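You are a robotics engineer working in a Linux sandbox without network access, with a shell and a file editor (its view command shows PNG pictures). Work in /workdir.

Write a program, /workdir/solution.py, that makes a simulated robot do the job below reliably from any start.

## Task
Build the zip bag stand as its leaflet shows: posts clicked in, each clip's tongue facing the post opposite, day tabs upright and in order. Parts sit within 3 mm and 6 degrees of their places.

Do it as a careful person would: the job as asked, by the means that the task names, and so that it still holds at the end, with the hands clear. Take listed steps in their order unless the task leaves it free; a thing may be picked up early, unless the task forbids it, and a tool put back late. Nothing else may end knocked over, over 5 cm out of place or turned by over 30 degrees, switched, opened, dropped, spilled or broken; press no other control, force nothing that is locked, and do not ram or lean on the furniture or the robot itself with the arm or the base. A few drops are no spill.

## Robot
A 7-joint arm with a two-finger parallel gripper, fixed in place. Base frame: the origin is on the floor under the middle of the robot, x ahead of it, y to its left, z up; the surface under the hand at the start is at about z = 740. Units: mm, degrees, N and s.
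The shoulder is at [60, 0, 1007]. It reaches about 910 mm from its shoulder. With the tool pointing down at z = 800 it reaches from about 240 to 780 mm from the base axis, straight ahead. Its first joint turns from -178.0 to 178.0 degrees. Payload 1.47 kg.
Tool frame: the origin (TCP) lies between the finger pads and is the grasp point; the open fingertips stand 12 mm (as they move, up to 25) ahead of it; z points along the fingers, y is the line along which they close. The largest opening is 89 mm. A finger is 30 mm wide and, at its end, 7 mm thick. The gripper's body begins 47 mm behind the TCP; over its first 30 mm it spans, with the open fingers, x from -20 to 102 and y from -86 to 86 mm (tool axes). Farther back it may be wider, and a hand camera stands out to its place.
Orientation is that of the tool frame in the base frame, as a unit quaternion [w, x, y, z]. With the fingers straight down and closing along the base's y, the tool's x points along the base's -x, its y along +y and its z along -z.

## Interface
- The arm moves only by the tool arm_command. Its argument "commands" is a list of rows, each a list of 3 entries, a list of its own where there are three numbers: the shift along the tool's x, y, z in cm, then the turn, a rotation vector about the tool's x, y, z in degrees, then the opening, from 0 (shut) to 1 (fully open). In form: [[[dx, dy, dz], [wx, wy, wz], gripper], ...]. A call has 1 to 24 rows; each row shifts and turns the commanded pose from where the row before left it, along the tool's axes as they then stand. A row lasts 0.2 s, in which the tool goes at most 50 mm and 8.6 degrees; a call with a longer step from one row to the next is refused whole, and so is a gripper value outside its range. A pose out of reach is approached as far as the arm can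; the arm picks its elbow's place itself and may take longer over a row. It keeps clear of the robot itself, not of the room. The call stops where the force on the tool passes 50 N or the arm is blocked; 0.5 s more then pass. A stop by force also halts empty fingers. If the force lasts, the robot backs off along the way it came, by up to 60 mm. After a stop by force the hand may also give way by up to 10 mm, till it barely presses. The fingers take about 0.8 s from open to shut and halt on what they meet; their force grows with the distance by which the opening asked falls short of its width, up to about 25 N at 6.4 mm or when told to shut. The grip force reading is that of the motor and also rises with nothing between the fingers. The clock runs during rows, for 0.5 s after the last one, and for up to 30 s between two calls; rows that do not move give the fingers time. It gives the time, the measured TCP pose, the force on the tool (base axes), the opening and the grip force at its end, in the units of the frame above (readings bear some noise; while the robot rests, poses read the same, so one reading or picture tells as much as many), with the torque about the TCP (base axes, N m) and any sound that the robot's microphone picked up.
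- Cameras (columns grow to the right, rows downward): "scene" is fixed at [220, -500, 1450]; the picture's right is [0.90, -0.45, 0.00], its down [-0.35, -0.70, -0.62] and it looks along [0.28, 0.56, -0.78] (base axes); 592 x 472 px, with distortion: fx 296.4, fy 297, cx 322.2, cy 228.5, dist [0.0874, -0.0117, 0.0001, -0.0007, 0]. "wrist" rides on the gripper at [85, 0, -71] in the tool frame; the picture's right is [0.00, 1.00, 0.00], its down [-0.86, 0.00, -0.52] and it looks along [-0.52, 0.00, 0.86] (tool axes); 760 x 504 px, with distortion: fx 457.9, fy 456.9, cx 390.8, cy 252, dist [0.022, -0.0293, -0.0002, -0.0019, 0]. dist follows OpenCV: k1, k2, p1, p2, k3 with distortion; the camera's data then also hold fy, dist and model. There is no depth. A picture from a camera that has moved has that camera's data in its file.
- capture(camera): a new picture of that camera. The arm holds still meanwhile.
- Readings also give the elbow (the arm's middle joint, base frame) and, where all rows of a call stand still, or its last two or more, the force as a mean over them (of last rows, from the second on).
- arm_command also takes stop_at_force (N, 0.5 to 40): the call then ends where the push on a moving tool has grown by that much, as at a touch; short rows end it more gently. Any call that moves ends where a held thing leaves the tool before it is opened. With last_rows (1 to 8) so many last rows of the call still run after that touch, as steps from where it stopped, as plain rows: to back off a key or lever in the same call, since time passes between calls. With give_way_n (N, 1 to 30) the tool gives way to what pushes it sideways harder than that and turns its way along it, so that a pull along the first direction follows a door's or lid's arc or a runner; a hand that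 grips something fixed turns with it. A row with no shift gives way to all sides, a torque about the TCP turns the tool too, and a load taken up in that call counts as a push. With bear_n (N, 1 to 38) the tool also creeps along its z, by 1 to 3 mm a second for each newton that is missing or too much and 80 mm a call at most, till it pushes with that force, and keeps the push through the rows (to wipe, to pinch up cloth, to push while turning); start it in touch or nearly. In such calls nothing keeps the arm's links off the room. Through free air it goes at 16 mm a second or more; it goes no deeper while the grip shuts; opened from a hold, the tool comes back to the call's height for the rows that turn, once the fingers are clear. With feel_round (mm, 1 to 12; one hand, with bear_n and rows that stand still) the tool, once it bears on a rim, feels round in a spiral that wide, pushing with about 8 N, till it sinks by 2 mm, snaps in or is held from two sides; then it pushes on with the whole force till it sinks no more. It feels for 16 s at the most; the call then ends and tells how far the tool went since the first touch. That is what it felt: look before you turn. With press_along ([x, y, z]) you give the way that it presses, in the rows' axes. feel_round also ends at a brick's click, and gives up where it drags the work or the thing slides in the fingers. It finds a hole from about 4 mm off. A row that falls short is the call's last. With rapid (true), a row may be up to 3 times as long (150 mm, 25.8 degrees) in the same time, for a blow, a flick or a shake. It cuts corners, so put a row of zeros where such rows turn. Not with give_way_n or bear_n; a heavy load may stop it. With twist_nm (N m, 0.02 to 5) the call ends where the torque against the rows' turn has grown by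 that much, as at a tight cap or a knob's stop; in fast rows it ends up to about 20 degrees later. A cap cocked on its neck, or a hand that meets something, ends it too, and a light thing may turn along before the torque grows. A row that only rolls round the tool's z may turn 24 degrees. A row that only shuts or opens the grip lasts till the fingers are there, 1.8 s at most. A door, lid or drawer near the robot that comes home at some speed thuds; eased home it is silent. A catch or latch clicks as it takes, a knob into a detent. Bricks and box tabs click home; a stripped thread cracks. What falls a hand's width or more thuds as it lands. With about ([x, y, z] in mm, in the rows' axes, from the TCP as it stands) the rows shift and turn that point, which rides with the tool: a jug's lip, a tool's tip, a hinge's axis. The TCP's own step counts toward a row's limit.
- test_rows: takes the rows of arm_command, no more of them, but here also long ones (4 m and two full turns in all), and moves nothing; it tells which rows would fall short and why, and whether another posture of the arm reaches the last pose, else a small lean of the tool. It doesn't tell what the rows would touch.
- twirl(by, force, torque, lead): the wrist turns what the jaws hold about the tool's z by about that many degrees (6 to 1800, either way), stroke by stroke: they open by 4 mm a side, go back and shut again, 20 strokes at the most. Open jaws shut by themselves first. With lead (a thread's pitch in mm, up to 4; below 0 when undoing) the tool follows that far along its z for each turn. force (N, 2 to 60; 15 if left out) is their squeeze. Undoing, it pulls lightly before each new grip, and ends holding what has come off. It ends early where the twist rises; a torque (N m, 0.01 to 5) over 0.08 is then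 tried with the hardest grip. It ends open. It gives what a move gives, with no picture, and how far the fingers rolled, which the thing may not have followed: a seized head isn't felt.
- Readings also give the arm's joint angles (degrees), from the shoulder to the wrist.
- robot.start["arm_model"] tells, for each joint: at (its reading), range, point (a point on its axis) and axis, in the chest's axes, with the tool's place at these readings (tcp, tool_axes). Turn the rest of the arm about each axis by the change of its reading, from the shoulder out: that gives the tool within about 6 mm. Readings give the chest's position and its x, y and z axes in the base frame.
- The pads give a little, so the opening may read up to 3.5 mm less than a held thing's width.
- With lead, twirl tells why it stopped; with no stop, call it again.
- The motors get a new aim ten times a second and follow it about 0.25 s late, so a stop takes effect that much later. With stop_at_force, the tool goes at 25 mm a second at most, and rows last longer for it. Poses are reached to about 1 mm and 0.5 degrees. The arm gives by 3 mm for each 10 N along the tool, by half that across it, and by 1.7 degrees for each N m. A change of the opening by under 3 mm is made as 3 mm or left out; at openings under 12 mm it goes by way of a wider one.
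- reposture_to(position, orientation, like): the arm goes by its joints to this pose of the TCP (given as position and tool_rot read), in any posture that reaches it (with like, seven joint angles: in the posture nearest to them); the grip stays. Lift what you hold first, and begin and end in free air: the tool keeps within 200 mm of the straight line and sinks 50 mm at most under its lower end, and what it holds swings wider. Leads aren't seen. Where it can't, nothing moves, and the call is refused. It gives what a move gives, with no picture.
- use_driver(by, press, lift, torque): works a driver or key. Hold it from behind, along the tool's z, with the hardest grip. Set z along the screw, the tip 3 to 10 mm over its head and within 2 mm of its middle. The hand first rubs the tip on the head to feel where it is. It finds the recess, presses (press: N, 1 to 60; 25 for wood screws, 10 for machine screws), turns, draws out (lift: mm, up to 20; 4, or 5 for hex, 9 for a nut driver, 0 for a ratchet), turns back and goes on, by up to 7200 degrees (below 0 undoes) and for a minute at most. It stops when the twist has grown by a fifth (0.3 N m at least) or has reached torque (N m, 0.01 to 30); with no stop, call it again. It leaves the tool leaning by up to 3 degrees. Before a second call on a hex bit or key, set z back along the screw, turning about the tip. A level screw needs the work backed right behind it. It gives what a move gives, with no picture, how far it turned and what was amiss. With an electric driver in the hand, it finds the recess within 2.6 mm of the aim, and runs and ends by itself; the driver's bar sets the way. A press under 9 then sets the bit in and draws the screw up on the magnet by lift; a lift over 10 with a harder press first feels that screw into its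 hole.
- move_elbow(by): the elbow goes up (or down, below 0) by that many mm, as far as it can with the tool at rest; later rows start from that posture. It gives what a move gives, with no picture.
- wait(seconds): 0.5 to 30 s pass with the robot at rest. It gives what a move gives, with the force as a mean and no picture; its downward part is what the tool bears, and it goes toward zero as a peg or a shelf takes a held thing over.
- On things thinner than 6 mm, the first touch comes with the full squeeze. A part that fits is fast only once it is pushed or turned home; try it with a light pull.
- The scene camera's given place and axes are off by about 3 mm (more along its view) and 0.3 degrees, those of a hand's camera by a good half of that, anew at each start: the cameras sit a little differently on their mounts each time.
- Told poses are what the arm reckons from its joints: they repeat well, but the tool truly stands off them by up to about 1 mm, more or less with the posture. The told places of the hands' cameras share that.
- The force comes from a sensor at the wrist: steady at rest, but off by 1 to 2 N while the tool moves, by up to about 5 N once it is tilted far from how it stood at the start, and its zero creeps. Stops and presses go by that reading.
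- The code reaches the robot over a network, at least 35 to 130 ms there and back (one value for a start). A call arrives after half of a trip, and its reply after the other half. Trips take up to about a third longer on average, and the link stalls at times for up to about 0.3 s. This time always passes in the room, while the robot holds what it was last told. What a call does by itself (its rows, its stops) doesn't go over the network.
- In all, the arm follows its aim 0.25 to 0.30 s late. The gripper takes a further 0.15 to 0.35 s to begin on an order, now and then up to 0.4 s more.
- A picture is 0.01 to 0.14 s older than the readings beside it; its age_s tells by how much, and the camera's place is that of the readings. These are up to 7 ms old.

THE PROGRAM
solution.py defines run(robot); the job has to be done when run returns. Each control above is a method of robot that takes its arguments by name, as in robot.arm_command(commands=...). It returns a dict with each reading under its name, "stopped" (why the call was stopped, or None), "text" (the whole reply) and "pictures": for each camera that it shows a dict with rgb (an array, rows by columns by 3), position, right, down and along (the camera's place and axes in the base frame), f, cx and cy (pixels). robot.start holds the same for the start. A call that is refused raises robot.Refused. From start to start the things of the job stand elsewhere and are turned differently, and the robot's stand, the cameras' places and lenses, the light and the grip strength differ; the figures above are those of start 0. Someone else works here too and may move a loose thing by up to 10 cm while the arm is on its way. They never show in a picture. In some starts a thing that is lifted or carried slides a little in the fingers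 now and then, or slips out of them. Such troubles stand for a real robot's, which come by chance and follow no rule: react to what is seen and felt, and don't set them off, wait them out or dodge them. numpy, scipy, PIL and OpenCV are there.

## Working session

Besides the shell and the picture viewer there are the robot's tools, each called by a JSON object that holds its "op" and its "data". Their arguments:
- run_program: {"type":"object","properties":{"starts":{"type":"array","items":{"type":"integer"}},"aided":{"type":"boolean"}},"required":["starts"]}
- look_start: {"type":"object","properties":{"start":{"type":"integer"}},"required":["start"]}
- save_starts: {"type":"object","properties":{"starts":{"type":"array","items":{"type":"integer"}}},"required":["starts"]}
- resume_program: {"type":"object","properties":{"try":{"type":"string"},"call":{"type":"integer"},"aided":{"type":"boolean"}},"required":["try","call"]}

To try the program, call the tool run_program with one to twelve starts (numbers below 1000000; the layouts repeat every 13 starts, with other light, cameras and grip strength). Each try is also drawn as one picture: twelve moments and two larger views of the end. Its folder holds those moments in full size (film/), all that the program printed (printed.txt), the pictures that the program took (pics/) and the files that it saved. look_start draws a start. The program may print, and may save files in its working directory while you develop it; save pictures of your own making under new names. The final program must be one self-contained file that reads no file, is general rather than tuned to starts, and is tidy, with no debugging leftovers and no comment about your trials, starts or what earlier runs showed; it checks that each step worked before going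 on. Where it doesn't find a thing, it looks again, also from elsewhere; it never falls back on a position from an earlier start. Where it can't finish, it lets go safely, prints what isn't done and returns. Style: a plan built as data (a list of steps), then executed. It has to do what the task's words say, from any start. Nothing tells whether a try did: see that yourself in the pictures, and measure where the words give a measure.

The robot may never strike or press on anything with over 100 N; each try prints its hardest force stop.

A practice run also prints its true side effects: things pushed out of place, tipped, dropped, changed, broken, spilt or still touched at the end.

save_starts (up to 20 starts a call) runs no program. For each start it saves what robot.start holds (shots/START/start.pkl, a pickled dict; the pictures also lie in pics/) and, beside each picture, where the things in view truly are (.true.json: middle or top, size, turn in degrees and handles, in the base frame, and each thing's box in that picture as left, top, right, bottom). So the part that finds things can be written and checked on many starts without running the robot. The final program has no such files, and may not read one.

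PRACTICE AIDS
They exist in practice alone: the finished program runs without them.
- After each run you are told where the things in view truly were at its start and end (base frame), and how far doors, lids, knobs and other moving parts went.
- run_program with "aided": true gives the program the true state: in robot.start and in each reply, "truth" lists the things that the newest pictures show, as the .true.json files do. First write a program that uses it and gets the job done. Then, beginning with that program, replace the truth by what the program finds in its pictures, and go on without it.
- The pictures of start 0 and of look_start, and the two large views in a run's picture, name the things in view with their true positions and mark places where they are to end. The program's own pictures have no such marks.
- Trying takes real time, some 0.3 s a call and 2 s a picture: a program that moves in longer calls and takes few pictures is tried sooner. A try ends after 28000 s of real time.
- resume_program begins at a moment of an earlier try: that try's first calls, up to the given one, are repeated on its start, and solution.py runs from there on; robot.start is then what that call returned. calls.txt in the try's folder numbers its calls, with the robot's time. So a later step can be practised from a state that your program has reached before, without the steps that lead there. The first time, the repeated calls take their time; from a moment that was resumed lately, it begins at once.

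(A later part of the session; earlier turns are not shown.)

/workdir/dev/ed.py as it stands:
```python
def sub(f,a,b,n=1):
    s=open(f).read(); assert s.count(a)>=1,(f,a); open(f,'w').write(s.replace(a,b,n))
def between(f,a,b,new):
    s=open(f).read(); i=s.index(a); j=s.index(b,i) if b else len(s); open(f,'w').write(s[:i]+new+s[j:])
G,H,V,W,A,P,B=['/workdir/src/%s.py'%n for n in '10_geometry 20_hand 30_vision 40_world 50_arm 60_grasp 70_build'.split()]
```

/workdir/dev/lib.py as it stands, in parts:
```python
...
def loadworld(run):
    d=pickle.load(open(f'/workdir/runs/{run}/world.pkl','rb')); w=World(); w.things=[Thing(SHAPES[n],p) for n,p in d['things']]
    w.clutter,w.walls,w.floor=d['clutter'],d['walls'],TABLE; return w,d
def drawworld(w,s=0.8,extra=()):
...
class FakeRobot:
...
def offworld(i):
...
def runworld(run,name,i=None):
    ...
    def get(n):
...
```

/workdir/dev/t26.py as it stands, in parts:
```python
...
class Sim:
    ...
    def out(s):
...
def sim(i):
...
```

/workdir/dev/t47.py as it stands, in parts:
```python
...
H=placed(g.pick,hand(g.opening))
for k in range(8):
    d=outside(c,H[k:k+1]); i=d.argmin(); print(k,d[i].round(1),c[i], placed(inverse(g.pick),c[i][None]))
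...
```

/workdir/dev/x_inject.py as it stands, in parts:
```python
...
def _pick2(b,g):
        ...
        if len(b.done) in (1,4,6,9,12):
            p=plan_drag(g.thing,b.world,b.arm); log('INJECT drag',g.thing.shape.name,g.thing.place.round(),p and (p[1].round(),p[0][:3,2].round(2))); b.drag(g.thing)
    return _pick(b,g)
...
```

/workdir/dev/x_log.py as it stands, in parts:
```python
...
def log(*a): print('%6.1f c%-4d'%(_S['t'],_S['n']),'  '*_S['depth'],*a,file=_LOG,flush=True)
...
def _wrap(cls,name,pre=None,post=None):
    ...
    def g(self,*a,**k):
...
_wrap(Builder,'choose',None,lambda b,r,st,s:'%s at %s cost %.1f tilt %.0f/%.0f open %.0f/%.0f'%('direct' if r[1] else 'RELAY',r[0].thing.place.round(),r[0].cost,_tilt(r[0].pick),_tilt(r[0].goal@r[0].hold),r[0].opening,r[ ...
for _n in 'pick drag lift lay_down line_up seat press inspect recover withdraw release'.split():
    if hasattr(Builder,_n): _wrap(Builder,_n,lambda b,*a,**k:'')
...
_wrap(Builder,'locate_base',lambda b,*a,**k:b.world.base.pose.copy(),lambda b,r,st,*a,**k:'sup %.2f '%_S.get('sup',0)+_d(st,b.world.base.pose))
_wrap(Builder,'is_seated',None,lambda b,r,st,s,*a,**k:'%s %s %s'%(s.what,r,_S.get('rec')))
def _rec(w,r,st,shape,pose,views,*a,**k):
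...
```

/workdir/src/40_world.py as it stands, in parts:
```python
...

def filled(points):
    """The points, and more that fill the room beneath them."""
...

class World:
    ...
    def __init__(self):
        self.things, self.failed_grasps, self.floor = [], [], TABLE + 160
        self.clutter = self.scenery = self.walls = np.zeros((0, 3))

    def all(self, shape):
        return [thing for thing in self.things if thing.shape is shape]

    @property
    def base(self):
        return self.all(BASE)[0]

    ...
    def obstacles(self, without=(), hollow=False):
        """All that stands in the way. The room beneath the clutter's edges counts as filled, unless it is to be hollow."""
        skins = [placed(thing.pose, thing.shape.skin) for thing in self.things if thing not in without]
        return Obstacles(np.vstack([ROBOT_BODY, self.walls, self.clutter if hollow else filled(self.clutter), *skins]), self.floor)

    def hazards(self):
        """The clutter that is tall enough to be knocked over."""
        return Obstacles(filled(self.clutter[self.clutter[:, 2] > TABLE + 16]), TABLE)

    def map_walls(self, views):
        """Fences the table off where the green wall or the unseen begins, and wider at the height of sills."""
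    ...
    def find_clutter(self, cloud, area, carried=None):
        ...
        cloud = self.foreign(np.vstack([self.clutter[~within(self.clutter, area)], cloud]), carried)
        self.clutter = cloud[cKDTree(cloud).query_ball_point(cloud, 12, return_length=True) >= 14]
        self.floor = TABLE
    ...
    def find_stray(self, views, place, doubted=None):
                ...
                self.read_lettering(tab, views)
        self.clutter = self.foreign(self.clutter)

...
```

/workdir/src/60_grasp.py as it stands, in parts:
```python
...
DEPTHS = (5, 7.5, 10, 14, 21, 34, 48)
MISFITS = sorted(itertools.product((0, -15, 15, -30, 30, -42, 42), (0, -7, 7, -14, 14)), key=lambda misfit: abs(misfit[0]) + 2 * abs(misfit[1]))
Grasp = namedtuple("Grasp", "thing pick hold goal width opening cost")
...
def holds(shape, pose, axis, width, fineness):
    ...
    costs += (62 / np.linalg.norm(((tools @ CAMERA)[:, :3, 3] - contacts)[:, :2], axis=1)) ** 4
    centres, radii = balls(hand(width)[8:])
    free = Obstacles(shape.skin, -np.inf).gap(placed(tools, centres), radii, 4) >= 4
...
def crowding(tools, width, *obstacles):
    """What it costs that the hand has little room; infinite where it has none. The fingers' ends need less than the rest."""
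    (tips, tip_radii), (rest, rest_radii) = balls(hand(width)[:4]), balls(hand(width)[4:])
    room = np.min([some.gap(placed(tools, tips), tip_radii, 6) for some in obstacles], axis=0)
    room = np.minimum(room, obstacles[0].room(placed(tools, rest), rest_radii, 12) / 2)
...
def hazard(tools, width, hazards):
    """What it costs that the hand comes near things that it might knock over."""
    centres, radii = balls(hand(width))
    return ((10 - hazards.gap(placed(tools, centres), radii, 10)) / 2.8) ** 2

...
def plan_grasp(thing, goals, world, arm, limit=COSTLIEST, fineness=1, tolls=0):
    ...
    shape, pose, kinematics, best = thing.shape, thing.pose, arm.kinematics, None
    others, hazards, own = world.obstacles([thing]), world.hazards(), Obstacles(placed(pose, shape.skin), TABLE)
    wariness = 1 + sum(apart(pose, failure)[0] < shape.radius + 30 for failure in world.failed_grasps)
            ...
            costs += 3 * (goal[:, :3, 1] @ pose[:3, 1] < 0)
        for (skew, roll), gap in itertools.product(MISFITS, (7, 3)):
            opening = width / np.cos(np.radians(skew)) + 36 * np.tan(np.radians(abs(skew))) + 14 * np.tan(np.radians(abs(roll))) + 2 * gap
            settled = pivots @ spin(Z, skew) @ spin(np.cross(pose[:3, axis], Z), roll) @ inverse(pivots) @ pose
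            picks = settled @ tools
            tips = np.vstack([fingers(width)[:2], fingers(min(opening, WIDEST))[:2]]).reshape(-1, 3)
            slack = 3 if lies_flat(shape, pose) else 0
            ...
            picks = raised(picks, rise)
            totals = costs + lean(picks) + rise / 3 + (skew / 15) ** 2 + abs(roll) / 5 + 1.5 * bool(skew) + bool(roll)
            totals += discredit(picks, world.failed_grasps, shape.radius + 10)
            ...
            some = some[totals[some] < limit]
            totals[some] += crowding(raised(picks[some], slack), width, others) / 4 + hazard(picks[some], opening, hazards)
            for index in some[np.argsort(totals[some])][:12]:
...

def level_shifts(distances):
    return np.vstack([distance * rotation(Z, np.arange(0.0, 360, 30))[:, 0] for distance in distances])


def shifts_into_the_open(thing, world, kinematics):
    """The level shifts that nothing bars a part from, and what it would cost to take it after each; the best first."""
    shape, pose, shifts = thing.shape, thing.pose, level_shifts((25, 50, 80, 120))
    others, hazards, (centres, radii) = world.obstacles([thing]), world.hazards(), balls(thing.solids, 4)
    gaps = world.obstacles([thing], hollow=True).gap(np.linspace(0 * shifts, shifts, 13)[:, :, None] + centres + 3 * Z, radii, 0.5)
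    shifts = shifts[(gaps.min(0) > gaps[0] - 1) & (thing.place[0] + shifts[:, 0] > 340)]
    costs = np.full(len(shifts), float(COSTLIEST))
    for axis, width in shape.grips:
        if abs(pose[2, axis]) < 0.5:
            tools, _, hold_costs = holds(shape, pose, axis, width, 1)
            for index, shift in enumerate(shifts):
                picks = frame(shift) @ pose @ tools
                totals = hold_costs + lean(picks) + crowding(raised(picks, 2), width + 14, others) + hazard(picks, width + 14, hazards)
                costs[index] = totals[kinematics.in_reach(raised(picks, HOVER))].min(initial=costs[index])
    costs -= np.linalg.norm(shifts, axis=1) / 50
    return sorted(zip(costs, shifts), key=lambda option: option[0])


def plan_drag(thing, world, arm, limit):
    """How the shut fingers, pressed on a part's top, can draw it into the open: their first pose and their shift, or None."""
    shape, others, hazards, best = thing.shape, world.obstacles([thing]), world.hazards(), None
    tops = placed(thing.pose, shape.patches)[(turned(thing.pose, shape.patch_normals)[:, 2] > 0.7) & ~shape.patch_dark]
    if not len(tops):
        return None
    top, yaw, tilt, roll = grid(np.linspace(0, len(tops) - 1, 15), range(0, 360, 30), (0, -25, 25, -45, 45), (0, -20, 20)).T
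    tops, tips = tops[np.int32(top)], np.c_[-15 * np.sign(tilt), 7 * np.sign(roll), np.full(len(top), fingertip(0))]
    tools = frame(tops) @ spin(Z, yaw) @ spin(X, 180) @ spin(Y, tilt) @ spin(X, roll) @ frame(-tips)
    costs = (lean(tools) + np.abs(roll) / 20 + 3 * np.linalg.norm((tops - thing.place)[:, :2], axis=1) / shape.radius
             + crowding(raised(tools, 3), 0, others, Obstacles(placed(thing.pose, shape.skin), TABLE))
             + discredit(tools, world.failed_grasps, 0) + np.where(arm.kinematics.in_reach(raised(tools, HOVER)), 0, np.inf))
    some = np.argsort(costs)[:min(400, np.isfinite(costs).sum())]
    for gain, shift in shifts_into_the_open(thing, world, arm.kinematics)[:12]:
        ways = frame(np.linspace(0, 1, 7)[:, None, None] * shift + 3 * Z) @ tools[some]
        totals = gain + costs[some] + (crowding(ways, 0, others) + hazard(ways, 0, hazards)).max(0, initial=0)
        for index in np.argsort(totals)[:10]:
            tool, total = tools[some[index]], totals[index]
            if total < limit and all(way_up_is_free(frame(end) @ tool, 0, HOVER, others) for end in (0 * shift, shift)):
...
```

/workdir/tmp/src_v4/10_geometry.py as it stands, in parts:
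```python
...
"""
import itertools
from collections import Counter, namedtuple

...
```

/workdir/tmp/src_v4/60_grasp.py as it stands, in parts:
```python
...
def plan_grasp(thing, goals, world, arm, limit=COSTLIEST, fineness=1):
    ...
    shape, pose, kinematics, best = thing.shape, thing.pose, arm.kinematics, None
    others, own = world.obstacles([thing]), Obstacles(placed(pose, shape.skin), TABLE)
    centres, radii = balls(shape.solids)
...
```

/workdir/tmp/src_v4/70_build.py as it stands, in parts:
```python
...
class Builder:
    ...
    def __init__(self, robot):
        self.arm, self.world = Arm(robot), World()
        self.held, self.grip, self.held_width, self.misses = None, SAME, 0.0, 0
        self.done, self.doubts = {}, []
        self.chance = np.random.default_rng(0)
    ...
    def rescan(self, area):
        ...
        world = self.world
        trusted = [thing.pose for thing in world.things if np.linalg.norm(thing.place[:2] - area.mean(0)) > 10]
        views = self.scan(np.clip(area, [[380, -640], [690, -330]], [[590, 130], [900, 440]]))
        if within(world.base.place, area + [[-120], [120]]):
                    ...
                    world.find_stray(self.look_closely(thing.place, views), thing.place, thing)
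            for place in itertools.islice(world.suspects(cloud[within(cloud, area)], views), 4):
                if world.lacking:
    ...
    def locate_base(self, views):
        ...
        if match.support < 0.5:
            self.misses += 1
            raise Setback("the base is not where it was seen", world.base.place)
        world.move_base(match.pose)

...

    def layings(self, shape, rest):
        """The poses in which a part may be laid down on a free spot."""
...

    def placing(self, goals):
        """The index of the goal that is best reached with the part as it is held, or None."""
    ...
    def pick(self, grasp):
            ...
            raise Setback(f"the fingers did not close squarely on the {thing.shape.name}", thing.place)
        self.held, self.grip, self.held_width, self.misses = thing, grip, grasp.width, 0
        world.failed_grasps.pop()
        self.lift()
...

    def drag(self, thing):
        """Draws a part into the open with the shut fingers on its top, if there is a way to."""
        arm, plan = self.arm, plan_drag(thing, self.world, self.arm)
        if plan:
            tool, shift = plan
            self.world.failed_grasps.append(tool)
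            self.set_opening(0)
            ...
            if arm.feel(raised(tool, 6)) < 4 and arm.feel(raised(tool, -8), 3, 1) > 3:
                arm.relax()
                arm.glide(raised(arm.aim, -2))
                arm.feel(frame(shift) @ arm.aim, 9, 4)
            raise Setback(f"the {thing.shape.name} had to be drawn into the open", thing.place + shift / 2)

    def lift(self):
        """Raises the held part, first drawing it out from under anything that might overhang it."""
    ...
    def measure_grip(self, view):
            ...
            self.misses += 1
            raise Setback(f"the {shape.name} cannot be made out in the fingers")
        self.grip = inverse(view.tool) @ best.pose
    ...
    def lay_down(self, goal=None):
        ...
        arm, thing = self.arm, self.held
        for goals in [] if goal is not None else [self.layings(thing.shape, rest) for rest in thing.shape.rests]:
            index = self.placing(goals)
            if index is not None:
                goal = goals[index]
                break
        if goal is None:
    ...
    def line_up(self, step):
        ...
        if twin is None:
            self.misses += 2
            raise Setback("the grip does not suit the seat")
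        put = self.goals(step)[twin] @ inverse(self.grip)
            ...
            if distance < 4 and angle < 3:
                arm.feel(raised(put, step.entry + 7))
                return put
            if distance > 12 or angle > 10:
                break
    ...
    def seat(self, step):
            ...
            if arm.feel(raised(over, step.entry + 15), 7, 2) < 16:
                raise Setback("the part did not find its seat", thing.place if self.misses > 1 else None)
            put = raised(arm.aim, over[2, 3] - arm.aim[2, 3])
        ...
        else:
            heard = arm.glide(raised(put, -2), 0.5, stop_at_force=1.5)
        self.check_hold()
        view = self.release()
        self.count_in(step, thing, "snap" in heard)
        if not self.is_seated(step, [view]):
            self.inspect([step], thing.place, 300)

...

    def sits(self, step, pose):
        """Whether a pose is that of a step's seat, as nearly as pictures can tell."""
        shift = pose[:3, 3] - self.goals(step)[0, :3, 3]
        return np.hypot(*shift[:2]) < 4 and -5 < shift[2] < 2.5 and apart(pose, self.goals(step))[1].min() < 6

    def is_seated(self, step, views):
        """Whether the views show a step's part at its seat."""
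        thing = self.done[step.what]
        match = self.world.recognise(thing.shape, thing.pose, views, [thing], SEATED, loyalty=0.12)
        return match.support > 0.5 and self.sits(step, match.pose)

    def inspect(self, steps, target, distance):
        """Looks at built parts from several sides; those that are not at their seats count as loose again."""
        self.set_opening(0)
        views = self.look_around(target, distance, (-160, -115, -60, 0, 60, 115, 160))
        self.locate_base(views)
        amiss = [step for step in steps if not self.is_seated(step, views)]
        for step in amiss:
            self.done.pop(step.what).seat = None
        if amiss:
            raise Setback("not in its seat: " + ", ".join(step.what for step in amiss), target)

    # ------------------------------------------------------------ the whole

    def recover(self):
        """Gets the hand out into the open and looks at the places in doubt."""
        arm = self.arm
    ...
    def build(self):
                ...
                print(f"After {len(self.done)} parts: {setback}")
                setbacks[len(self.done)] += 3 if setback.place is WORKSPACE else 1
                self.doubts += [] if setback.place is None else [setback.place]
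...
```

```bash
cd /workdir/dev; sed -i 's/def filled(points):/def filled_down(points):/; s/else filled(self.clutter)/else filled_down(self.clutter)/; s/Obstacles(filled(/Obstacles(filled_down(/' ../src/40_world.py; python3 - <<'E'
from ed import *
between(B,"    def layings(self","    def placing(self",'''    def layings(self, shape):
        """The poses in which a part may be laid down on a free spot, by its rests, its turns and its twins."""
        turns = frame(self.free_spot()) @ spin(Z, np.arange(0.0, 360, 90))
        return turns[:, None] @ np.array(shape.rests)[:, None, None] @ shape.twins[:2]

    def plan_relay(self, parts, step, limit, fineness):
        """The best grasp that lays a part down where, or in such a way that, it is easier to take to its seat.

        Its cost takes in that of the next grasp. Where there is none, a laying must at least right the part somewhat.
        """
        world, arm, layings, best = self.world, self.arm, self.layings(step.shape), None
        onward = [plan_grasp(Thing(step.shape, pose), self.goals(step), world, arm, 10) for pose in layings[:, :, 0].reshape(-1, 4, 4)]
        costs = np.repeat([grasp.cost + 2 if grasp else np.inf for grasp in onward], layings.shape[2])
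        layings = layings.reshape(-1, 4, 4)
        for part in parts:
            righting = np.isinf(costs[layings[:, 2, 2] < part.pose[2, 2] + 1.5]).all() & (layings[:, 2, 2] > part.pose[2, 2] + 0.5)
            tolls = np.minimum(costs, np.where(righting, 6, np.inf))
            some = np.isfinite(tolls)
            best = plan_grasp(part, layings[some], world, arm, best.cost - 0.5 if best else limit, fineness, tolls[some]) or best
        return best

    def best_grasp(self, parts, step):
        """The best grasp of any of the parts, and whether it leads straight to the seat. Awkward ones are sought more finely."""
        best, direct = None, False
        for fineness in (1, 3):
            for part in parts:
                grasp = plan_grasp(part, self.goals(step), self.world, self.arm, best.cost - 0.5 if best else COSTLIEST, fineness)
                best, direct = (grasp, True) if grasp else (best, direct)
            if not best or best.cost > 6:
                grasp = self.plan_relay(parts, step, best.cost - 0.5 if best else COSTLIEST, fineness)
                best, direct = (grasp, False) if grasp else (best, direct)
            if best and best.cost < 9:
                break
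        return best, direct

    def choose(self, step):
        """The grasp for a step, and whether it leads straight to the seat.

        Parts by the base go first, as the growing stand hems them in. Where all grasps are bad, a part is drawn into the open.
        """
        loose = sorted(self.world.loose(step.shape), key=lambda part: np.linalg.norm(part.place[:2] - Arm.HOME))
        for parts, bearable in ((list(filter(self.world.lies_by_base, loose)), 12), (loose, COSTLIEST)):
            best, direct = self.best_grasp(parts, step) if parts else (None, False)
            for part in parts if not best or best.cost > 12 else []:
                self.drag(part, best.cost - 3 * self.drags if best else 2 * COSTLIEST)
            if best and best.cost < bearable:
                return best, direct
        raise Setback(f"no {step.shape.name} can be taken", WORKSPACE)

''')
sub(B,"self.held, self.grip, self.held_width, self.misses = None, SAME, 0.0, 0\n","self.held, self.grip, self.held_width, self.misses, self.drags = None, SAME, 0.0, 0, 0\n")
sub(B,"self.held, self.grip, self.held_width, self.misses = thing, grip, grasp.width, 0\n","self.held, self.grip, self.held_width, self.misses, self.drags = thing, grip, grasp.width, 0, 0\n")
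sub(B,'''    def drag(self, thing):
        """Draws a part into the open with the shut fingers on its top, if there is a way to."""
        arm, plan = self.arm, plan_drag(thing, self.world, self.arm)
        if plan:
            tool, shift = plan
''','''    def drag(self, thing, limit):
        """Draws a part into the open with the shut fingers on its top, if there is a way that costs less than the limit."""
        arm, plan = self.arm, plan_drag(thing, self.world, self.arm, limit)
        if plan:
            tool, shift = plan
            self.drags += 1
''')
sub(B,"for goals in [] if goal is not None else [self.layings(thing.shape, rest) for rest in thing.shape.rests]:\n            index = self.placing(goals)\n            if index is not None:\n                goal = goals[index]\n                break",
"for goals in self.layings(thing.shape) if goal is None else []:\n            index = self.placing(goals.reshape(-1, 4, 4))\n            if index is not None:\n                goal = goals.reshape(-1, 4, 4)[index]\n                break")
# misses are counted in one place
sub(B,'''            self.misses += 1
            raise Setback("the base is not''','''            raise Setback("the base is not''')
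sub(B,'''            self.misses += 1
            raise Setback(f"the {shape.name} cannot''','''            raise Setback(f"the {shape.name} cannot''')
sub(B,'''            self.misses += 2
''','')
sub(B,'''            self.misses += 1
            arm.relax()
''','''            arm.relax()
''')
sub(B,"thing.place if self.misses > 1 else None","thing.place if self.misses else None")
sub(B,'''                setbacks[len(self.done)] += 3''','''                self.misses += 1
                setbacks[len(self.done)] += 3''')
sub(B,'''                arm.feel(raised(put, step.entry + 7))
                return put
''','''                arm.feel(raised(put, step.entry + 7))
                return frame(np.clip(put[:3, 3] - arm.pose[:3, 3], -1.5, 1.5) * [1, 1, 0]) @ put
''')
sub(B,'''            arm.relax()
        else:
            heard = arm.glide(raised(put, -2), 0.5, stop_at_force=1.5)
''','''        else:
            heard = arm.glide(raised(put, -2), 0.5, stop_at_force=1.5)
        arm.relax()
''')
between(B,"    def sits(self","    # ------------------------------------------------------------ the whole",'''    def sits(self, step, pose):
        """Whether a pose is that of a step's seat, as nearly as pictures can tell. A leaning tab may yet lean further."""
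        shift, angle = pose[:3, 3] - self.goals(step)[0, :3, 3], apart(pose, self.goals(step))[1].min()
        return np.hypot(*shift[:2]) < 4 and -5 < shift[2] < 2.5 and angle < (6 if step.push else 4.8)

    def sighted(self, step, views):
        """Where the views show a step's part near its seat, or None."""
        thing = self.done[step.what]
        match = self.world.recognise(thing.shape, thing.pose, views, [thing], SEATED, loyalty=0.12)
        return match.pose if match.support > 0.5 else None

    def inspect(self, steps, target, distance):
        """Looks at built parts from several sides; those that are not at their seats count as loose again."""
        self.set_opening(0)
        views = self.look_around(target, distance, (-160, -115, -60, 0, 60, 115, 160))
        self.locate_base(views)
        poses = [(step, self.sighted(step, views)) for step in steps]
        amiss = [(step, pose) for step, pose in poses if pose is None or not self.sits(step, pose)]
        for step, pose in amiss:
            thing = self.done.pop(step.what)
            thing.seat, thing.pose = None, thing.pose if pose is None else pose
            self.doubts += [thing.place] if pose is None or step.push else []
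        if amiss:
            raise Setback("not in its seat: " + ", ".join(step.what for step, _ in amiss))

''')
sub(B,'''        if not self.is_seated(step, [view]):
''','''        pose = self.sighted(step, [view])
        if pose is None or not self.sits(step, pose):
''')
sub(B,'''        trusted = [thing.pose for thing in world.things if np.linalg.norm(thing.place[:2] - area.mean(0)) > 10]
''','''        earlier = list(world.things)
        trusted = [thing.pose for thing in earlier if np.linalg.norm(thing.place[:2] - area.mean(0)) > 10]
''')
sub(B,'''            for place in itertools.islice(''','''            for thing in earlier:
                if thing.shape in world.lacking and all(apart(thing.pose, other.pose)[0] > 10 for other in world.all(thing.shape)):
                    world.find_stray(self.look_closely(thing.place, views), thing.place, thing)
            for place in itertools.islice(''')
E
python3 - <<'E'
import re
s=open('/workdir/dev/x_log.py').read()
s=s.replace("_wrap(Builder,'is_seated',None,lambda b,r,st,s,*a,**k:'%s %s %s'%(s.what,r,_S.get('rec')))","_wrap(Builder,'sighted',None,lambda b,r,st,s,*a,**k:'%s %s %s'%(s.what,r is not None and b.sits(s,r),_S.get('rec')))")
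s=s.replace("for _n in 'pick drag lift","_wrap(Builder,'drag',lambda b,t,l:'%s %s limit %.1f'%(t.shape.name,t.place.round(),l))\nfor _n in 'pick lift")
open('/workdir/dev/x_log.py','w').write(s)
s=open('/workdir/dev/x_inject.py').read()
s=s.replace("plan_drag(g.thing,b.world,b.arm)","plan_drag(g.thing,b.world,b.arm,80)").replace("b.drag(g.thing)","b.drag(g.thing,80)")
open('/workdir/dev/x_inject.py','w').write(s)
E
cat t26.py | head -70
```

```text
"""Offline kinematic run of the whole plan (no vision)."""
from lib import *
import resource
class Sim:
    class Refused(Exception): pass
    def __init__(s,i):
        s.start=startof(i); s.K=Kinematics(s.start); s.K.low[:]=[-175,-116,-175,20,-175,-95,-175]; s.K.high[:]=[175,118,175,181,175,178,175]
        s.q=np.array(s.start['joint angles']); s.T=told_pose(s.start); s.w=88.8; s.n=0; s.Q=[]; s.short=0
    def out(s):
        return {'position':s.T[:3,3],'tool_rot':np.roll(Rotation.from_matrix(s.T[:3,:3]).as_quat(),1),'joint angles':s.q,'width':s.w,'stopped':None,'wrist_force':[0,0,0]}
    def arm_command(s,commands,**k):
        for d,r,g in commands:
            s.T=s.T@twist(np.r_[np.array(d)*10,r]); s.w=g*WIDEST
        for _ in range(30):
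            E=inverse(s.K.forward(s.q)[0])@s.T; e=np.r_[E[:3,3],Rotation.from_matrix(E[:3,:3]).as_rotvec(degrees=True)]
            if np.abs(e).max()<0.05: break
            d=np.linalg.pinv(s.K.sway(s.q))@e; s.q=s.q+d*min(1,5/np.abs(d).max())
        if ((s.q<s.K.low)|(s.q>s.K.high)).any(): s.short+=1
        return s.out()
    def reposture_to(s,position,orientation,like):
        s.n+=1; s.q=np.array(like); s.Q.append(s.q); s.T=frame(position,Rotation.from_quat(np.roll(orientation,-1)).as_matrix()); return s.out()
def sim(i):
    b=offworld(i); r=Sim(i); e=b.arm.errors; b.arm=Arm(r); return b,r
if __name__=='__main__':
  for i in map(int,sys.argv[1:]):
    b,r=sim(i); w=b.world; arm=b.arm; t0=time.process_time(); out=[]
    for step in PLAN:
        for attempt in range(5):
            t1=time.process_time(); stage='choose'; n0=r.n
            try:
                g,direct=b.choose(step); tilt=lambda T:np.degrees(np.arccos(min(1,-T[2,2]))); w.failed_grasps.append(g.pick); t2=time.process_time()
                stage='pick'; b.set_opening(g.opening); b.go_above(g.pick,HOVER); arm.glide(g.pick); arm.grip(g.width); qp=arm.joints
                b.held,b.grip,b.held_width=g.thing,inverse(g.hold),g.width; b.lift(); w.failed_grasps.pop()
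                stage='put'; put=g.goal@g.hold; b.go_above(put,CLEARING); arm.glide(put); qq=arm.joints; b.held=None; g.thing.pose=g.goal; arm.grip(g.width+10); arm.glide(raised(put,CLEARING))
                if g.cost>5 or not direct or len(sys.argv)==2 or time.process_time()-t2>3: out.append('   %s %s at %s cost %.1f tilt %.0f/%.0f open %.0f/%.0f q %s %s jumps %d (%.1f+%.1fs)'%(step.what,'' if direct else 'RELAY',g.pick[:2,3].round(),g.cost,tilt(g.pick),tilt(put),g.opening,g.width,np.int32(qp[3:6]),np.int32(qq[3:6]),r.n-n0,t2-t1,time.process_time()-t2))
                if direct: g.thing.seat=step.seat; break
            except Setback as e:
                out.append(f'   {step.what} FAIL in {stage}: {e} {[t.place.round() for t in w.loose(step.shape)] if stage=="choose" else g.pick[:3,3].round()}')
                pickle.dump((arm.joints,g.pick if stage=='pick' else put,stage),open(f'/workdir/tmp/fail{i}.pkl','wb')) if stage!='choose' else 0
                b.held=None
                if stage=='choose': break
        if not any(t.seat is step.seat for t in w.things):
            t=(w.loose(step.shape) or [None])[0]
            if t: t.seat=step.seat; w.move_base(w.base.pose)
    Q=np.array(r.Q); print(i,'cpu %.0f jumps %d limit hits %d'%(time.process_time()-t0,r.n,r.short),'q4',np.int32([Q[:,3].min(),Q[:,3].max()]),'q6',np.int32([Q[:,5].min(),Q[:,5].max()])); print('\n'.join(out),flush=True)
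```

```bash
cd /workdir/dev; python3 - <<'E'
from ed import *
sub(B,'''            righting = np.isinf(costs[layings[:, 2, 2] < part.pose[2, 2] + 1.5]).all() & (layings[:, 2, 2] > part.pose[2, 2] + 0.5)
            tolls = np.minimum(costs, np.where(righting, 6, np.inf))
''','''            tolls = np.where(np.isinf(costs) & (layings[:, 2, 2] > part.pose[2, 2] + 0.5), 9, costs)
''')
s=open('t26.py').read()
s=s.replace("    b=offworld(i); r=Sim(i); e=b.arm.errors; b.arm=Arm(r); return b,r","""    b=offworld(i); r=Sim(i); e=b.arm.errors; b.arm=Arm(r); fakedrag(b); return b,r
def fakedrag(b):
    def drag(t,limit):
        p=plan_drag(t,b.world,b.arm,limit)
        if p:
            b.drags+=1; b.world.failed_grasps.append(p[0]); m='DRAG %s at %s by %s limit %.1f z%s'%(t.shape.name,t.place.round(),p[1].round(),limit,p[0][:3,2].round(1)); t.pose=frame(p[1])@t.pose; raise Setback(m)
    b.drag=drag""")
s=s.replace("            except Setback as e:\n","            except Setback as e:\n                if 'DRAG' in str(e): out.append('   '+str(e)); continue\n").replace("b.held,b.grip,b.held_width=g.thing,","b.drags=0; b.held,b.grip,b.held_width=g.thing,").replace("range(5)","range(8)")
s=s.replace("if g.cost>5 or not direct or","if g.cost>6.5 or").replace("out.append('   %s %s at %s cost %.1f tilt %.0f/%.0f open %.0f/%.0f q %s %s jumps %d (%.1f+%.1fs)'%(step.what,'' if direct else 'RELAY',g.pick[:2,3].round(),g.cost,tilt(g.pick),tilt(put),g.opening,g.width,np.int32(qp[3:6]),np.int32(qq[3:6]),r.n-n0,t2-t1,time.process_time()-t2))","out.append('   %s %s at %s cost %.1f tilt %.0f/%.0f open %.0f/%.0f (%.0f+%.0fs)'%(step.what,'' if direct else 'RELAY',g.pick[:2,3].round(),g.cost,tilt(g.pick),tilt(put),g.opening,g.width,t2-t1,time.process_time()-t2))\n                relays+=not direct")
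s=s.replace("t0=time.process_time(); out=[]","t0=time.process_time(); out=[]; relays=0").replace("print(i,'cpu","print(i,'relays',relays,'cpu")
open('t26.py','w').write(s)
E
(timeout 560 python3 t26.py 6 4 0 1 2 3 > ../tmp/o1.txt 2>&1 &  timeout 560 python3 t26.py 11 5 7 8 9 10 12 > ../tmp/o2.txt 2>&1; wait); cat ../tmp/o1.txt ../tmp/o2.txt
```

```text
6 relays 5 cpu 179 jumps 87 limit hits 0 q4 [ 40 154] q6 [13 93]
   back left post RELAY at [792.   6.] cost 7.2 tilt 17/17 open 36/22 (20+0s)
   DRAG post at [901. 119. 748.] by [-60. 104.   0.] limit 18.5 z[ 0.6  0.4 -0.7]
   front right post RELAY at [821. 166.] cost 7.7 tilt 37/38 open 36/22 (27+0s)
4 relays 5 cpu 143 jumps 89 limit hits 0 q4 [ 34 163] q6 [-44 103]
   front middle post RELAY at [849. 178.] cost 6.5 tilt 32/32 open 36/22 (16+1s)
0 relays 2 cpu 77 jumps 79 limit hits 0 q4 [ 41 155] q6 [ 10 116]
   front right post RELAY at [667. 181.] cost 8.8 tilt 17/17 open 28/22 (15+1s)
11 relays 3 cpu 133 jumps 74 limit hits 0 q4 [ 35 146] q6 [  5 108]
   front left post RELAY at [640. 203.] cost 7.8 tilt 33/32 open 36/22 (17+0s)
   front middle post RELAY at [675. 178.] cost 9.3 tilt 15/17 open 28/22 (39+1s)
   front right post RELAY at [873. 183.] cost 15.1 tilt 62/30 open 76/22 (34+0s)
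5 relays 3 cpu 210 jumps 76 limit hits 0 q4 [ 30 156] q6 [21 96]
   front left post RELAY at [453. -10.] cost 8.1 tilt 17/17 open 36/22 (14+0s)
   back middle clip RELAY at [ 708. -428.] cost 10.4 tilt 33/30 open 36/27 (86+1s)
   front right clip RELAY at [ 761. -454.] cost 11.9 tilt 31/30 open 55/29 (68+0s)
7 relays 4 cpu 154 jumps 84 limit hits 0 q4 [ 39 150] q6 [-36 117]
   front left post RELAY at [374.  72.] cost 7.3 tilt 17/75 open 36/22 (24+1s)
   front middle post RELAY at [687. 290.] cost 6.8 tilt 32/32 open 36/22 (20+1s)
   front right post RELAY at [728.  84.] cost 9.2 tilt 3/2 open 28/22 (32+1s)
```

```bash
cd /workdir/dev; cat > t48.py <<'E'
from t26 import *
import cProfile,pstats
b,r=sim(11); w=b.world
P_=w.loose(POST); far=max(P_,key=lambda t:t.place[0])
for t,s in zip([t for t in P_ if t is not far],PLAN): t.seat=s.seat
w.move_base(w.base.pose)
pr=cProfile.Profile(); pr.enable()
g,d=b.best_grasp([far],PLAN[5]); pr.disable(); print(g.cost,d)
pstats.Stats(pr).sort_stats('cumtime').print_stats(14)
print([(round(c,1),s.round()) for c,s in shifts_into_the_open(far,w,b.arm.kinematics)[:6]])
p=plan_drag(far,w,b.arm,80); print(p)
s=1.6
im=drawworld(w,s,[(placed(g.pick,hand(g.opening)),(0,0,255))]+([(placed(p[0],fingers(0)),(255,0,0))] if p else [])); u=int((650-far.place[1])*s); v=int((1100-far.place[0])*s); cv2.imwrite('../tmp/a.png',im[v-200:v+350,u-350:u+350])
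E
python3 t48.py 2>&1 | grep -v "^$" | cut -c1-150
```

```text
15.09462672045584 False
         19248628 function calls (19248612 primitive calls) in 35.134 seconds
   Ordered by: cumulative time
   List reduced from 215 to 14 due to restriction <14>
   ncalls  tottime  percall  cumtime  percall filename:lineno(function)
        1    0.000    0.000   35.134   35.134 /workdir/src/70_build.py:205(best_grasp)
       28    1.023    0.037   34.947    1.248 /workdir/src/60_grasp.py:110(plan_grasp)
        2    0.001    0.000   33.238   16.619 /workdir/src/70_build.py:190(plan_relay)
     5112    0.089    0.000   15.517    0.003 /workdir/src/60_grasp.py:71(crowding)
    18507    9.433    0.001   11.137    0.001 /workdir/src/40_world.py:45(gap)
       36    0.026    0.001    6.375    0.177 /workdir/src/60_grasp.py:96(placings)
    13348    1.690    0.000    6.299    0.000 /workdir/src/20_hand.py:28(balls)
     5331    0.054    0.000    5.732    0.001 /workdir/src/40_world.py:53(room)
       58    0.045    0.001    4.167    0.072 /workdir/src/40_world.py:72(filled_down)
    18659    4.052    0.000    4.052    0.000 {method 'sort' of 'numpy.ndarray' objects}
     2520    0.016    0.000    3.423    0.001 /workdir/src/60_grasp.py:79(hazard)
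    41020    1.354    0.000    2.948    0.000 /workdir/src/10_geometry.py:70(placed)
[(np.float64(37.6), array([120.,   0.,   0.])), (np.float64(37.6), array([104., -60.,   0.])), (np.float64(37.6), array([  60., -104.,    0.])), (np.f
(array([[  0.71,   0.  ,   0.71, 854.85],
       [  0.  ,  -1.  ,  -0.  , 235.21],
       [  0.71,   0.  ,  -0.71, 781.24],
       [  0.  ,   0.  ,   0.  ,   1.  ]]), array([   0., -120.,    0.]))
```

View /workdir/tmp/a.png

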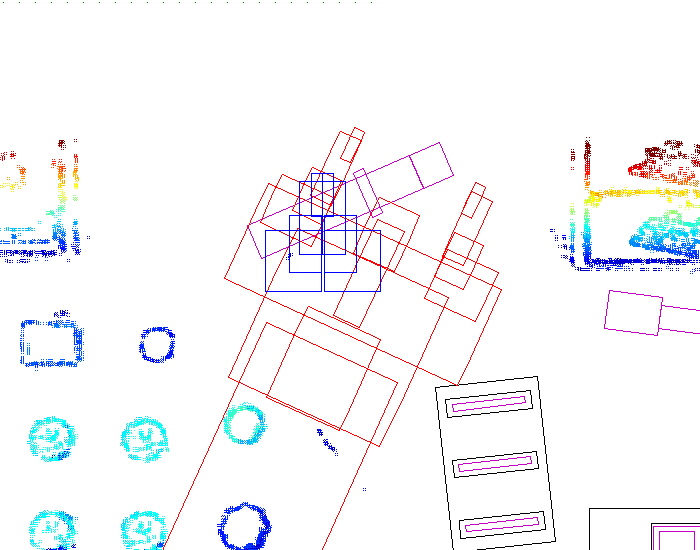

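```bash
cd /workdir/dev; python3 - <<'E'
from ed import *
between(P,"def level_shifts(",None,'''def level_shifts(distances):
    return np.vstack([distance * rotation(Z, np.arange(0.0, 360, 30))[:, 0] for distance in distances])


# ---------------------------------------------------------------- nudges

Nudge = namedtuple("Nudge", "tool shift on_top place")
POKES = np.array([spin(Z, yaw) @ spin(X, 180) @ spin(Y, tilt) @ spin(X, roll) @ frame((15 * np.sign(tilt), -7 * np.sign(roll), -fingertip(0)))
                  for yaw, tilt, roll in grid(range(0, 360, 30), (0, -25, 25, -45, 45, -60, 60), (0, -20, 20))])


def shoved(thing, point, shift):
    """The poses through which a part goes when a point on its side is pushed by a level shift."""
    poses, inertia = [thing.pose], dot(thing.shape.skin, thing.shape.skin).mean()
    for here, there in itertools.pairwise(np.linspace(point, point + shift, 13)):
        lever = (here - poses[-1][:3, 3]) * [1, 1, 0]
        turn = np.degrees(np.cross(lever, there - here)[2] / (lever @ lever + inertia))
        poses.append(frame(there) @ spin(Z, turn) @ frame(-here) @ poses[-1])
    return np.array(poses)


def pokes(thing, points, away):
    """The poses in which the shut fingers stand just clear of a part, backed away from points on it by one of the given shifts."""
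    tools, (centres, radii) = (frame(points)[:, None] @ POKES).reshape(-1, 4, 4), balls(fingers(0))
    backed = frame(away)[:, None] @ tools
    clear = Obstacles(placed(thing.pose, thing.shape.skin), TABLE).gap(placed(backed, centres), radii, 2) >= 2
    return backed[clear.argmax(0), np.arange(len(tools))][clear.any(0)]


def ways_to_move(thing):
    """The part's paths when it is drawn along by its top or pushed at a side, each with the fingers' shift and first poses."""
    points, normals = placed(thing.pose, thing.shape.patches), turned(thing.pose, thing.shape.patch_normals)
    tops, ground = points[(normals[:, 2] > 0.7) & ~thing.shape.patch_dark], thing.solids[..., 2].min()
    if len(tops):
        tools = pokes(thing, tops[np.linspace(0, len(tops) - 1, 12).astype(int)], [3 * Z])
        for shift in level_shifts((25, 50, 80, 120)):
            yield frame(np.linspace(0 * shift, shift, 13)) @ thing.pose, shift, True, tools
    sides = np.nonzero((np.abs(normals[:, 2]) < 0.1) & (np.abs(points[:, 2] - ground - 9) < 3))[0]
    for index in sides[np.linspace(0, len(sides) - 1, min(20, len(sides))).astype(int)] if abs(thing.pose[2, 2]) < 0.1 else []:
        point, away = np.r_[points[index, :2], ground + 3], unit(normals[index] * [1, 1, 0])
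        tools = pokes(thing, point[None], np.arange(3, 45, 3)[:, None] * away)
        for length in (25, 45, 65):
            yield shoved(thing, point, -length * away), -(length + 3) * away, False, tools


def plan_nudge(thing, world, arm, limit):
    """The cheapest way, under the limit, in which the shut fingers can move a part to where it is easy to take."""
    shape, kinematics, others, best = thing.shape, arm.kinematics, world.obstacles([thing]), None
    hollow, (centres, radii), options = world.obstacles([thing], hollow=True), balls(shape.solids, 4), []
    grips = [(width, holds(shape, thing.pose, axis, width, 1)) for axis, width in shape.grips if abs(thing.pose[2, axis]) < 0.5]
    for path, shift, on_top, tools in ways_to_move(thing):
        spheres = placed(raised(path, 3), centres)
        gaps, cost = hollow.gap(spheres, radii, 0.5), float(COSTLIEST)
        if gaps.min() > gaps[0] - 1 and path[-1, 0, 3] > 340:
            for width, (grip, _, hold_costs) in grips:
                some = kinematics.in_reach(raised(frame(25 * unit(path[-1, :3, 3] * [1, 1, 0])) @ path[-1] @ grip, HOVER))
                picks = path[-1] @ grip[some]
                cost = (hold_costs[some] + lean(picks) + crowding(raised(picks, 2), width + 14, others)
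                        + hazard(picks, width + 14, world.hazards)).min(initial=cost)
            nearness = 12 - world.hazards.gap(spheres, radii, 12)
            options.append((cost + (nearness.max() - nearness[0]) / 2 - np.linalg.norm(shift) / 100, shift, on_top, tools, path[-1, :3, 3]))
    for gain, shift, on_top, tools, place in sorted(options, key=lambda option: option[0])[:16]:
        levers = np.linalg.norm((placed(tools, fingertip(0) * Z[None])[:, 0] - thing.place)[:, :2], axis=1) / shape.radius
        totals = gain + lean(tools) + 3 * np.abs(tools[:, 2, 1]) + (3 * levers if on_top else 1) + discredit(tools, world.failed_grasps, 0)
        ways = frame(np.linspace(0 * shift, shift, 7))[:, None] @ tools
        some = np.nonzero(kinematics.in_reach(raised(ways, HOVER)).all(0))[0]
        for way in ways:
            some = some[totals[some] < limit]
            totals[some] += (crowding(way[some], 0, others) + hazard(way[some], 0, world.hazards)) / 3
        for index in some[np.argsort(totals[some])][:10]:
            ends, total = ways[[0, -1], index], totals[index]
            if total < limit and all(way_up_is_free(end, 0, HOVER, others) for end in ends):
                total += max(kinematics.column(end, HOVER, others, arm.joints)[1] for end in ends)
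                if total < limit:
                    best, limit = Nudge(tools[index], shift, on_top, place), total - 0.5
    return best
''')
sub(P,"(0, -15, 15, -30, 30, -42, 42)","(0, -15, 15, -30, 30)")
sub(P,"others, hazards, own = world.obstacles([thing]), world.hazards(), Obstacles(placed(pose, shape.skin), TABLE)","others, own = world.obstacles([thing]), Obstacles(placed(pose, shape.skin), TABLE)")
sub(P,"hazard(picks[some], opening, hazards)","hazard(picks[some], opening, world.hazards)")
sub(P,'''        for (skew, roll), gap in itertools.product(MISFITS, (7, 3)):
''','''        for (skew, roll), gap in itertools.product(MISFITS, (7, 3)):
            misfit = (skew / 15) ** 2 + abs(roll) / 5 + 1.5 * bool(skew) + bool(roll)
            if costs.min(initial=np.inf) + misfit > limit:
                continue
''')
sub(P,"rise / 3 + (skew / 15) ** 2 + abs(roll) / 5 + 1.5 * bool(skew) + bool(roll)","rise / 3 + misfit")
sub(P,'''    (tips, tip_radii), (rest, rest_radii) = balls(hand(width)[:4]), balls(hand(width)[4:])
''','''    (tips, tip_radii), (rest, rest_radii) = hand_balls(width, 0, 4), hand_balls(width, 4)
''')
sub(P,"centres, radii = balls(hand(width))\n    return ((10","centres, radii = hand_balls(width)\n    return ((10")
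sub(P,"centres, radii = balls(hand(width))\n    return obstacles.gap","centres, radii = hand_balls(width)\n    return obstacles.gap")
sub(P,"balls(hand(width)[8:])","hand_balls(width, 8)")
sub(P,"(centres, radii) = (frame(points)[:, None] @ POKES).reshape(-1, 4, 4), balls(fingers(0))","(centres, radii) = (frame(points)[:, None] @ POKES).reshape(-1, 4, 4), hand_balls(0, 0, 8)")
s=open(H).read()+'''

@functools.cache
def hand_balls(width, first=0, end=None):
    """The spheres of some of the hand's blocks."""
    return balls(hand(width)[first:end])
'''
open(H,'w').write(s)
sub(G,"import itertools\n","import functools\nimport itertools\n")
sub(W,'''        self.clutter = self.scenery = self.walls = np.zeros((0, 3))
''','''        self.scenery = self.walls = np.zeros((0, 3))
        self.set_clutter(np.zeros((0, 3)))

    def set_clutter(self, points):
        """The room beneath the clutter's edges counts as filled, and what is tall enough to be knocked over as a hazard."""
        self.clutter, self.bulk = points, filled_down(points)
        self.hazards = Obstacles(filled_down(points[points[:, 2] > TABLE + 16]), TABLE)
''')
between(W,'''        """All that stands in the way.''',"    def map_walls",'''        """All that stands in the way; if it is to be hollow, with nothing but the edges of the clutter."""
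        skins = [placed(thing.pose, thing.shape.skin) for thing in self.things if thing not in without]
        return Obstacles(np.vstack([ROBOT_BODY, self.walls, self.clutter if hollow else self.bulk, *skins]), self.floor)

''')
sub(W,"self.clutter = cloud[cKDTree(cloud).query_ball_point(cloud, 12, return_length=True) >= 14]","self.set_clutter(cloud[cKDTree(cloud).query_ball_point(cloud, 12, return_length=True) >= 14])")
sub(W,"self.clutter = self.foreign(self.clutter)","self.set_clutter(self.foreign(self.clutter))")
between(B,"    def drag(self","    def lift(self",'''    def nudge(self, thing, limit):
        """Moves a part into the open with the shut fingers, if there is a way that costs less than the limit."""
        arm, nudge = self.arm, plan_nudge(thing, self.world, self.arm, limit)
        if nudge:
            self.nudges += 1
            self.world.failed_grasps.append(nudge.tool)
            self.set_opening(0)
            self.go_above(nudge.tool, HOVER)
            if arm.feel(raised(nudge.tool, 3 * nudge.on_top), 3) < 3:
                if nudge.on_top and arm.feel(raised(nudge.tool, -11), 3, 1) > 3:
                    arm.relax()
                    arm.glide(raised(arm.aim, -2))
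                arm.feel(frame(nudge.shift) @ arm.aim, 9 if nudge.on_top else 4, 3)
            raise Setback(f"the {thing.shape.name} had to be moved into the open", nudge.place)

''')
s=open(B).read().replace("self.drags","self.nudges").replace("self.drag(","self.nudge(").replace("a part is drawn into the open","a part is moved into the open"); open(B,'w').write(s)
s=open('lib.py').read().replace("w.clutter,w.walls,w.floor=d['clutter'],d['walls'],TABLE;","w.set_clutter(d['clutter']); w.walls,w.floor=d['walls'],TABLE;"); open('lib.py','w').write(s)
s=open('t26.py').read()
a=s.index("def fakedrag"); b=s.index("if __name__")
s=s[:a]+'''def fakedrag(b):
    def drag(t,limit):
        p=plan_nudge(t,b.world,b.arm,limit)
        if p:
            b.nudges+=1; b.world.failed_grasps.append(p[0]); m='DRAG %s top %s at %s by %s limit %.1f z%s'%(t.shape.name,p.on_top,t.place.round(),p[1].round(),limit,p[0][:3,2].round(1))
            t.pose=[w[0][-1] for w in ways_to_move(t) if np.allclose(w[0][-1,:3,3],p.place)][0]; raise Setback(m)
    b.nudge=drag
'''+s[b:]
open('t26.py','w').write(s.replace('b.drags','b.nudges'))
s=open('x_log.py').read().replace("_wrap(Builder,'drag'","_wrap(Builder,'nudge'")+'''
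_pn=plan_nudge
def plan_nudge(t,w,a,l):
    n=_pn(t,w,a,l); log('plan_nudge',n and (n.on_top,n.shift.round(),n.place.round(),n.tool[:3,2].round(1))); return n
'''
open('x_log.py','w').write(s)
s=open('x_inject.py').read()
s=s.replace("p=plan_drag(g.thing,b.world,b.arm,80); log('INJECT drag',g.thing.shape.name,g.thing.place.round(),p and (p[1].round(),p[0][:3,2].round(2))); b.drag(g.thing,80)","log('INJECT drag'); b.nudge(g.thing,80)"); open('x_inject.py','w').write(s)
E
cat > t48.py <<'E'
from t26 import *
ims=[]
def show(b,t,step):
    w=b.world; t0=time.process_time(); g,d=b.best_grasp([t],step); t1=time.process_time(); p=plan_nudge(t,w,b.arm,80)
    print(t.shape.name,t.place.round(),g and (round(g.cost,1),d,round(g.opening-g.width)),p and (p.on_top,p.shift.round(),p.tool[:3,2].round(1)),'%.0f+%.0fs'%(t1-t0,time.process_time()-t1))
    ex=[(placed(g.pick,fingers(g.opening)),(0,0,255))] if g else []
    if p:
        end=[x[0][-1] for x in ways_to_move(t) if np.allclose(x[0][-1,:3,3],p.place)][0]
        ex+=[(placed(p.tool,fingers(0)[:4]),(255,0,0)),(placed(end,t.shape.solids),(0,160,255))]
        p0,t.pose=t.pose,end; g,d=b.best_grasp([t],step); print('   then',g and (round(g.cost,1),d,round(g.opening-g.width))); t.pose=p0
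    s=1.4; im=cv2.copyMakeBorder(drawworld(w,s,ex),300,300,300,300,cv2.BORDER_CONSTANT,value=(255,255,255)); u=int((650-t.place[1])*s)+300; v=int((1100-t.place[0])*s)+300; ims.append(im[v-190:v+210,u-220:u+220])
def save():
    global ims
    ims+=[ims[0]*0]*(-len(ims)%3); cv2.imwrite('../tmp/a.png',np.vstack([np.hstack(ims[k:k+3]) for k in range(0,len(ims),3)]))
if __name__=='__main__':
  for i in (11,6,2):
    b,r=sim(i); w=b.world
    P_=w.loose(POST); far=max(P_,key=lambda t:t.place[0])
    for t,s in zip([t for t in P_ if t is not far],PLAN): t.seat=s.seat
    w.move_base(w.base.pose); show(b,far,PLAN[5])
  for run,name,k in (('021_start17','front_rail',7),('021_start26','end',15),('021_start34','end',14)):
    b=runworld(run,name); show(b,b.world.loose(PLAN[k].shape)[0],PLAN[k])
  save()
E
python3 t48.py
```

```text
post [866. 218. 748.] (np.float64(16.5), False, 42) (True, array([ 40., -69.,   0.]), array([ 0.7, -0. , -0.7])) 15+2s
   then None
post [901. 119. 748.] (np.float64(18.4), False, 42) (True, array([-60., 104.,   0.]), array([ 0.6,  0.4, -0.7])) 14+2s
   then (np.float64(8.6), False, 14)
post [842.  32. 749.] (np.float64(11.0), False, 17) (False, array([ 65., -20.,   0.]), array([ 0.5,  0.1, -0.9])) 14+2s
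   then (np.float64(6.7), True, 14)
rail [ 704. -163.  747.] (np.float64(6.1), True, 9) (True, array([43., 25.,  0.]), array([ 0., -0., -1.])) 3+2s
   then (np.float64(0.3), True, 14)
TUE tab [573. -75. 760.] None None 19+6s
MON tab [663.  46. 746.] None None 12+0s
```

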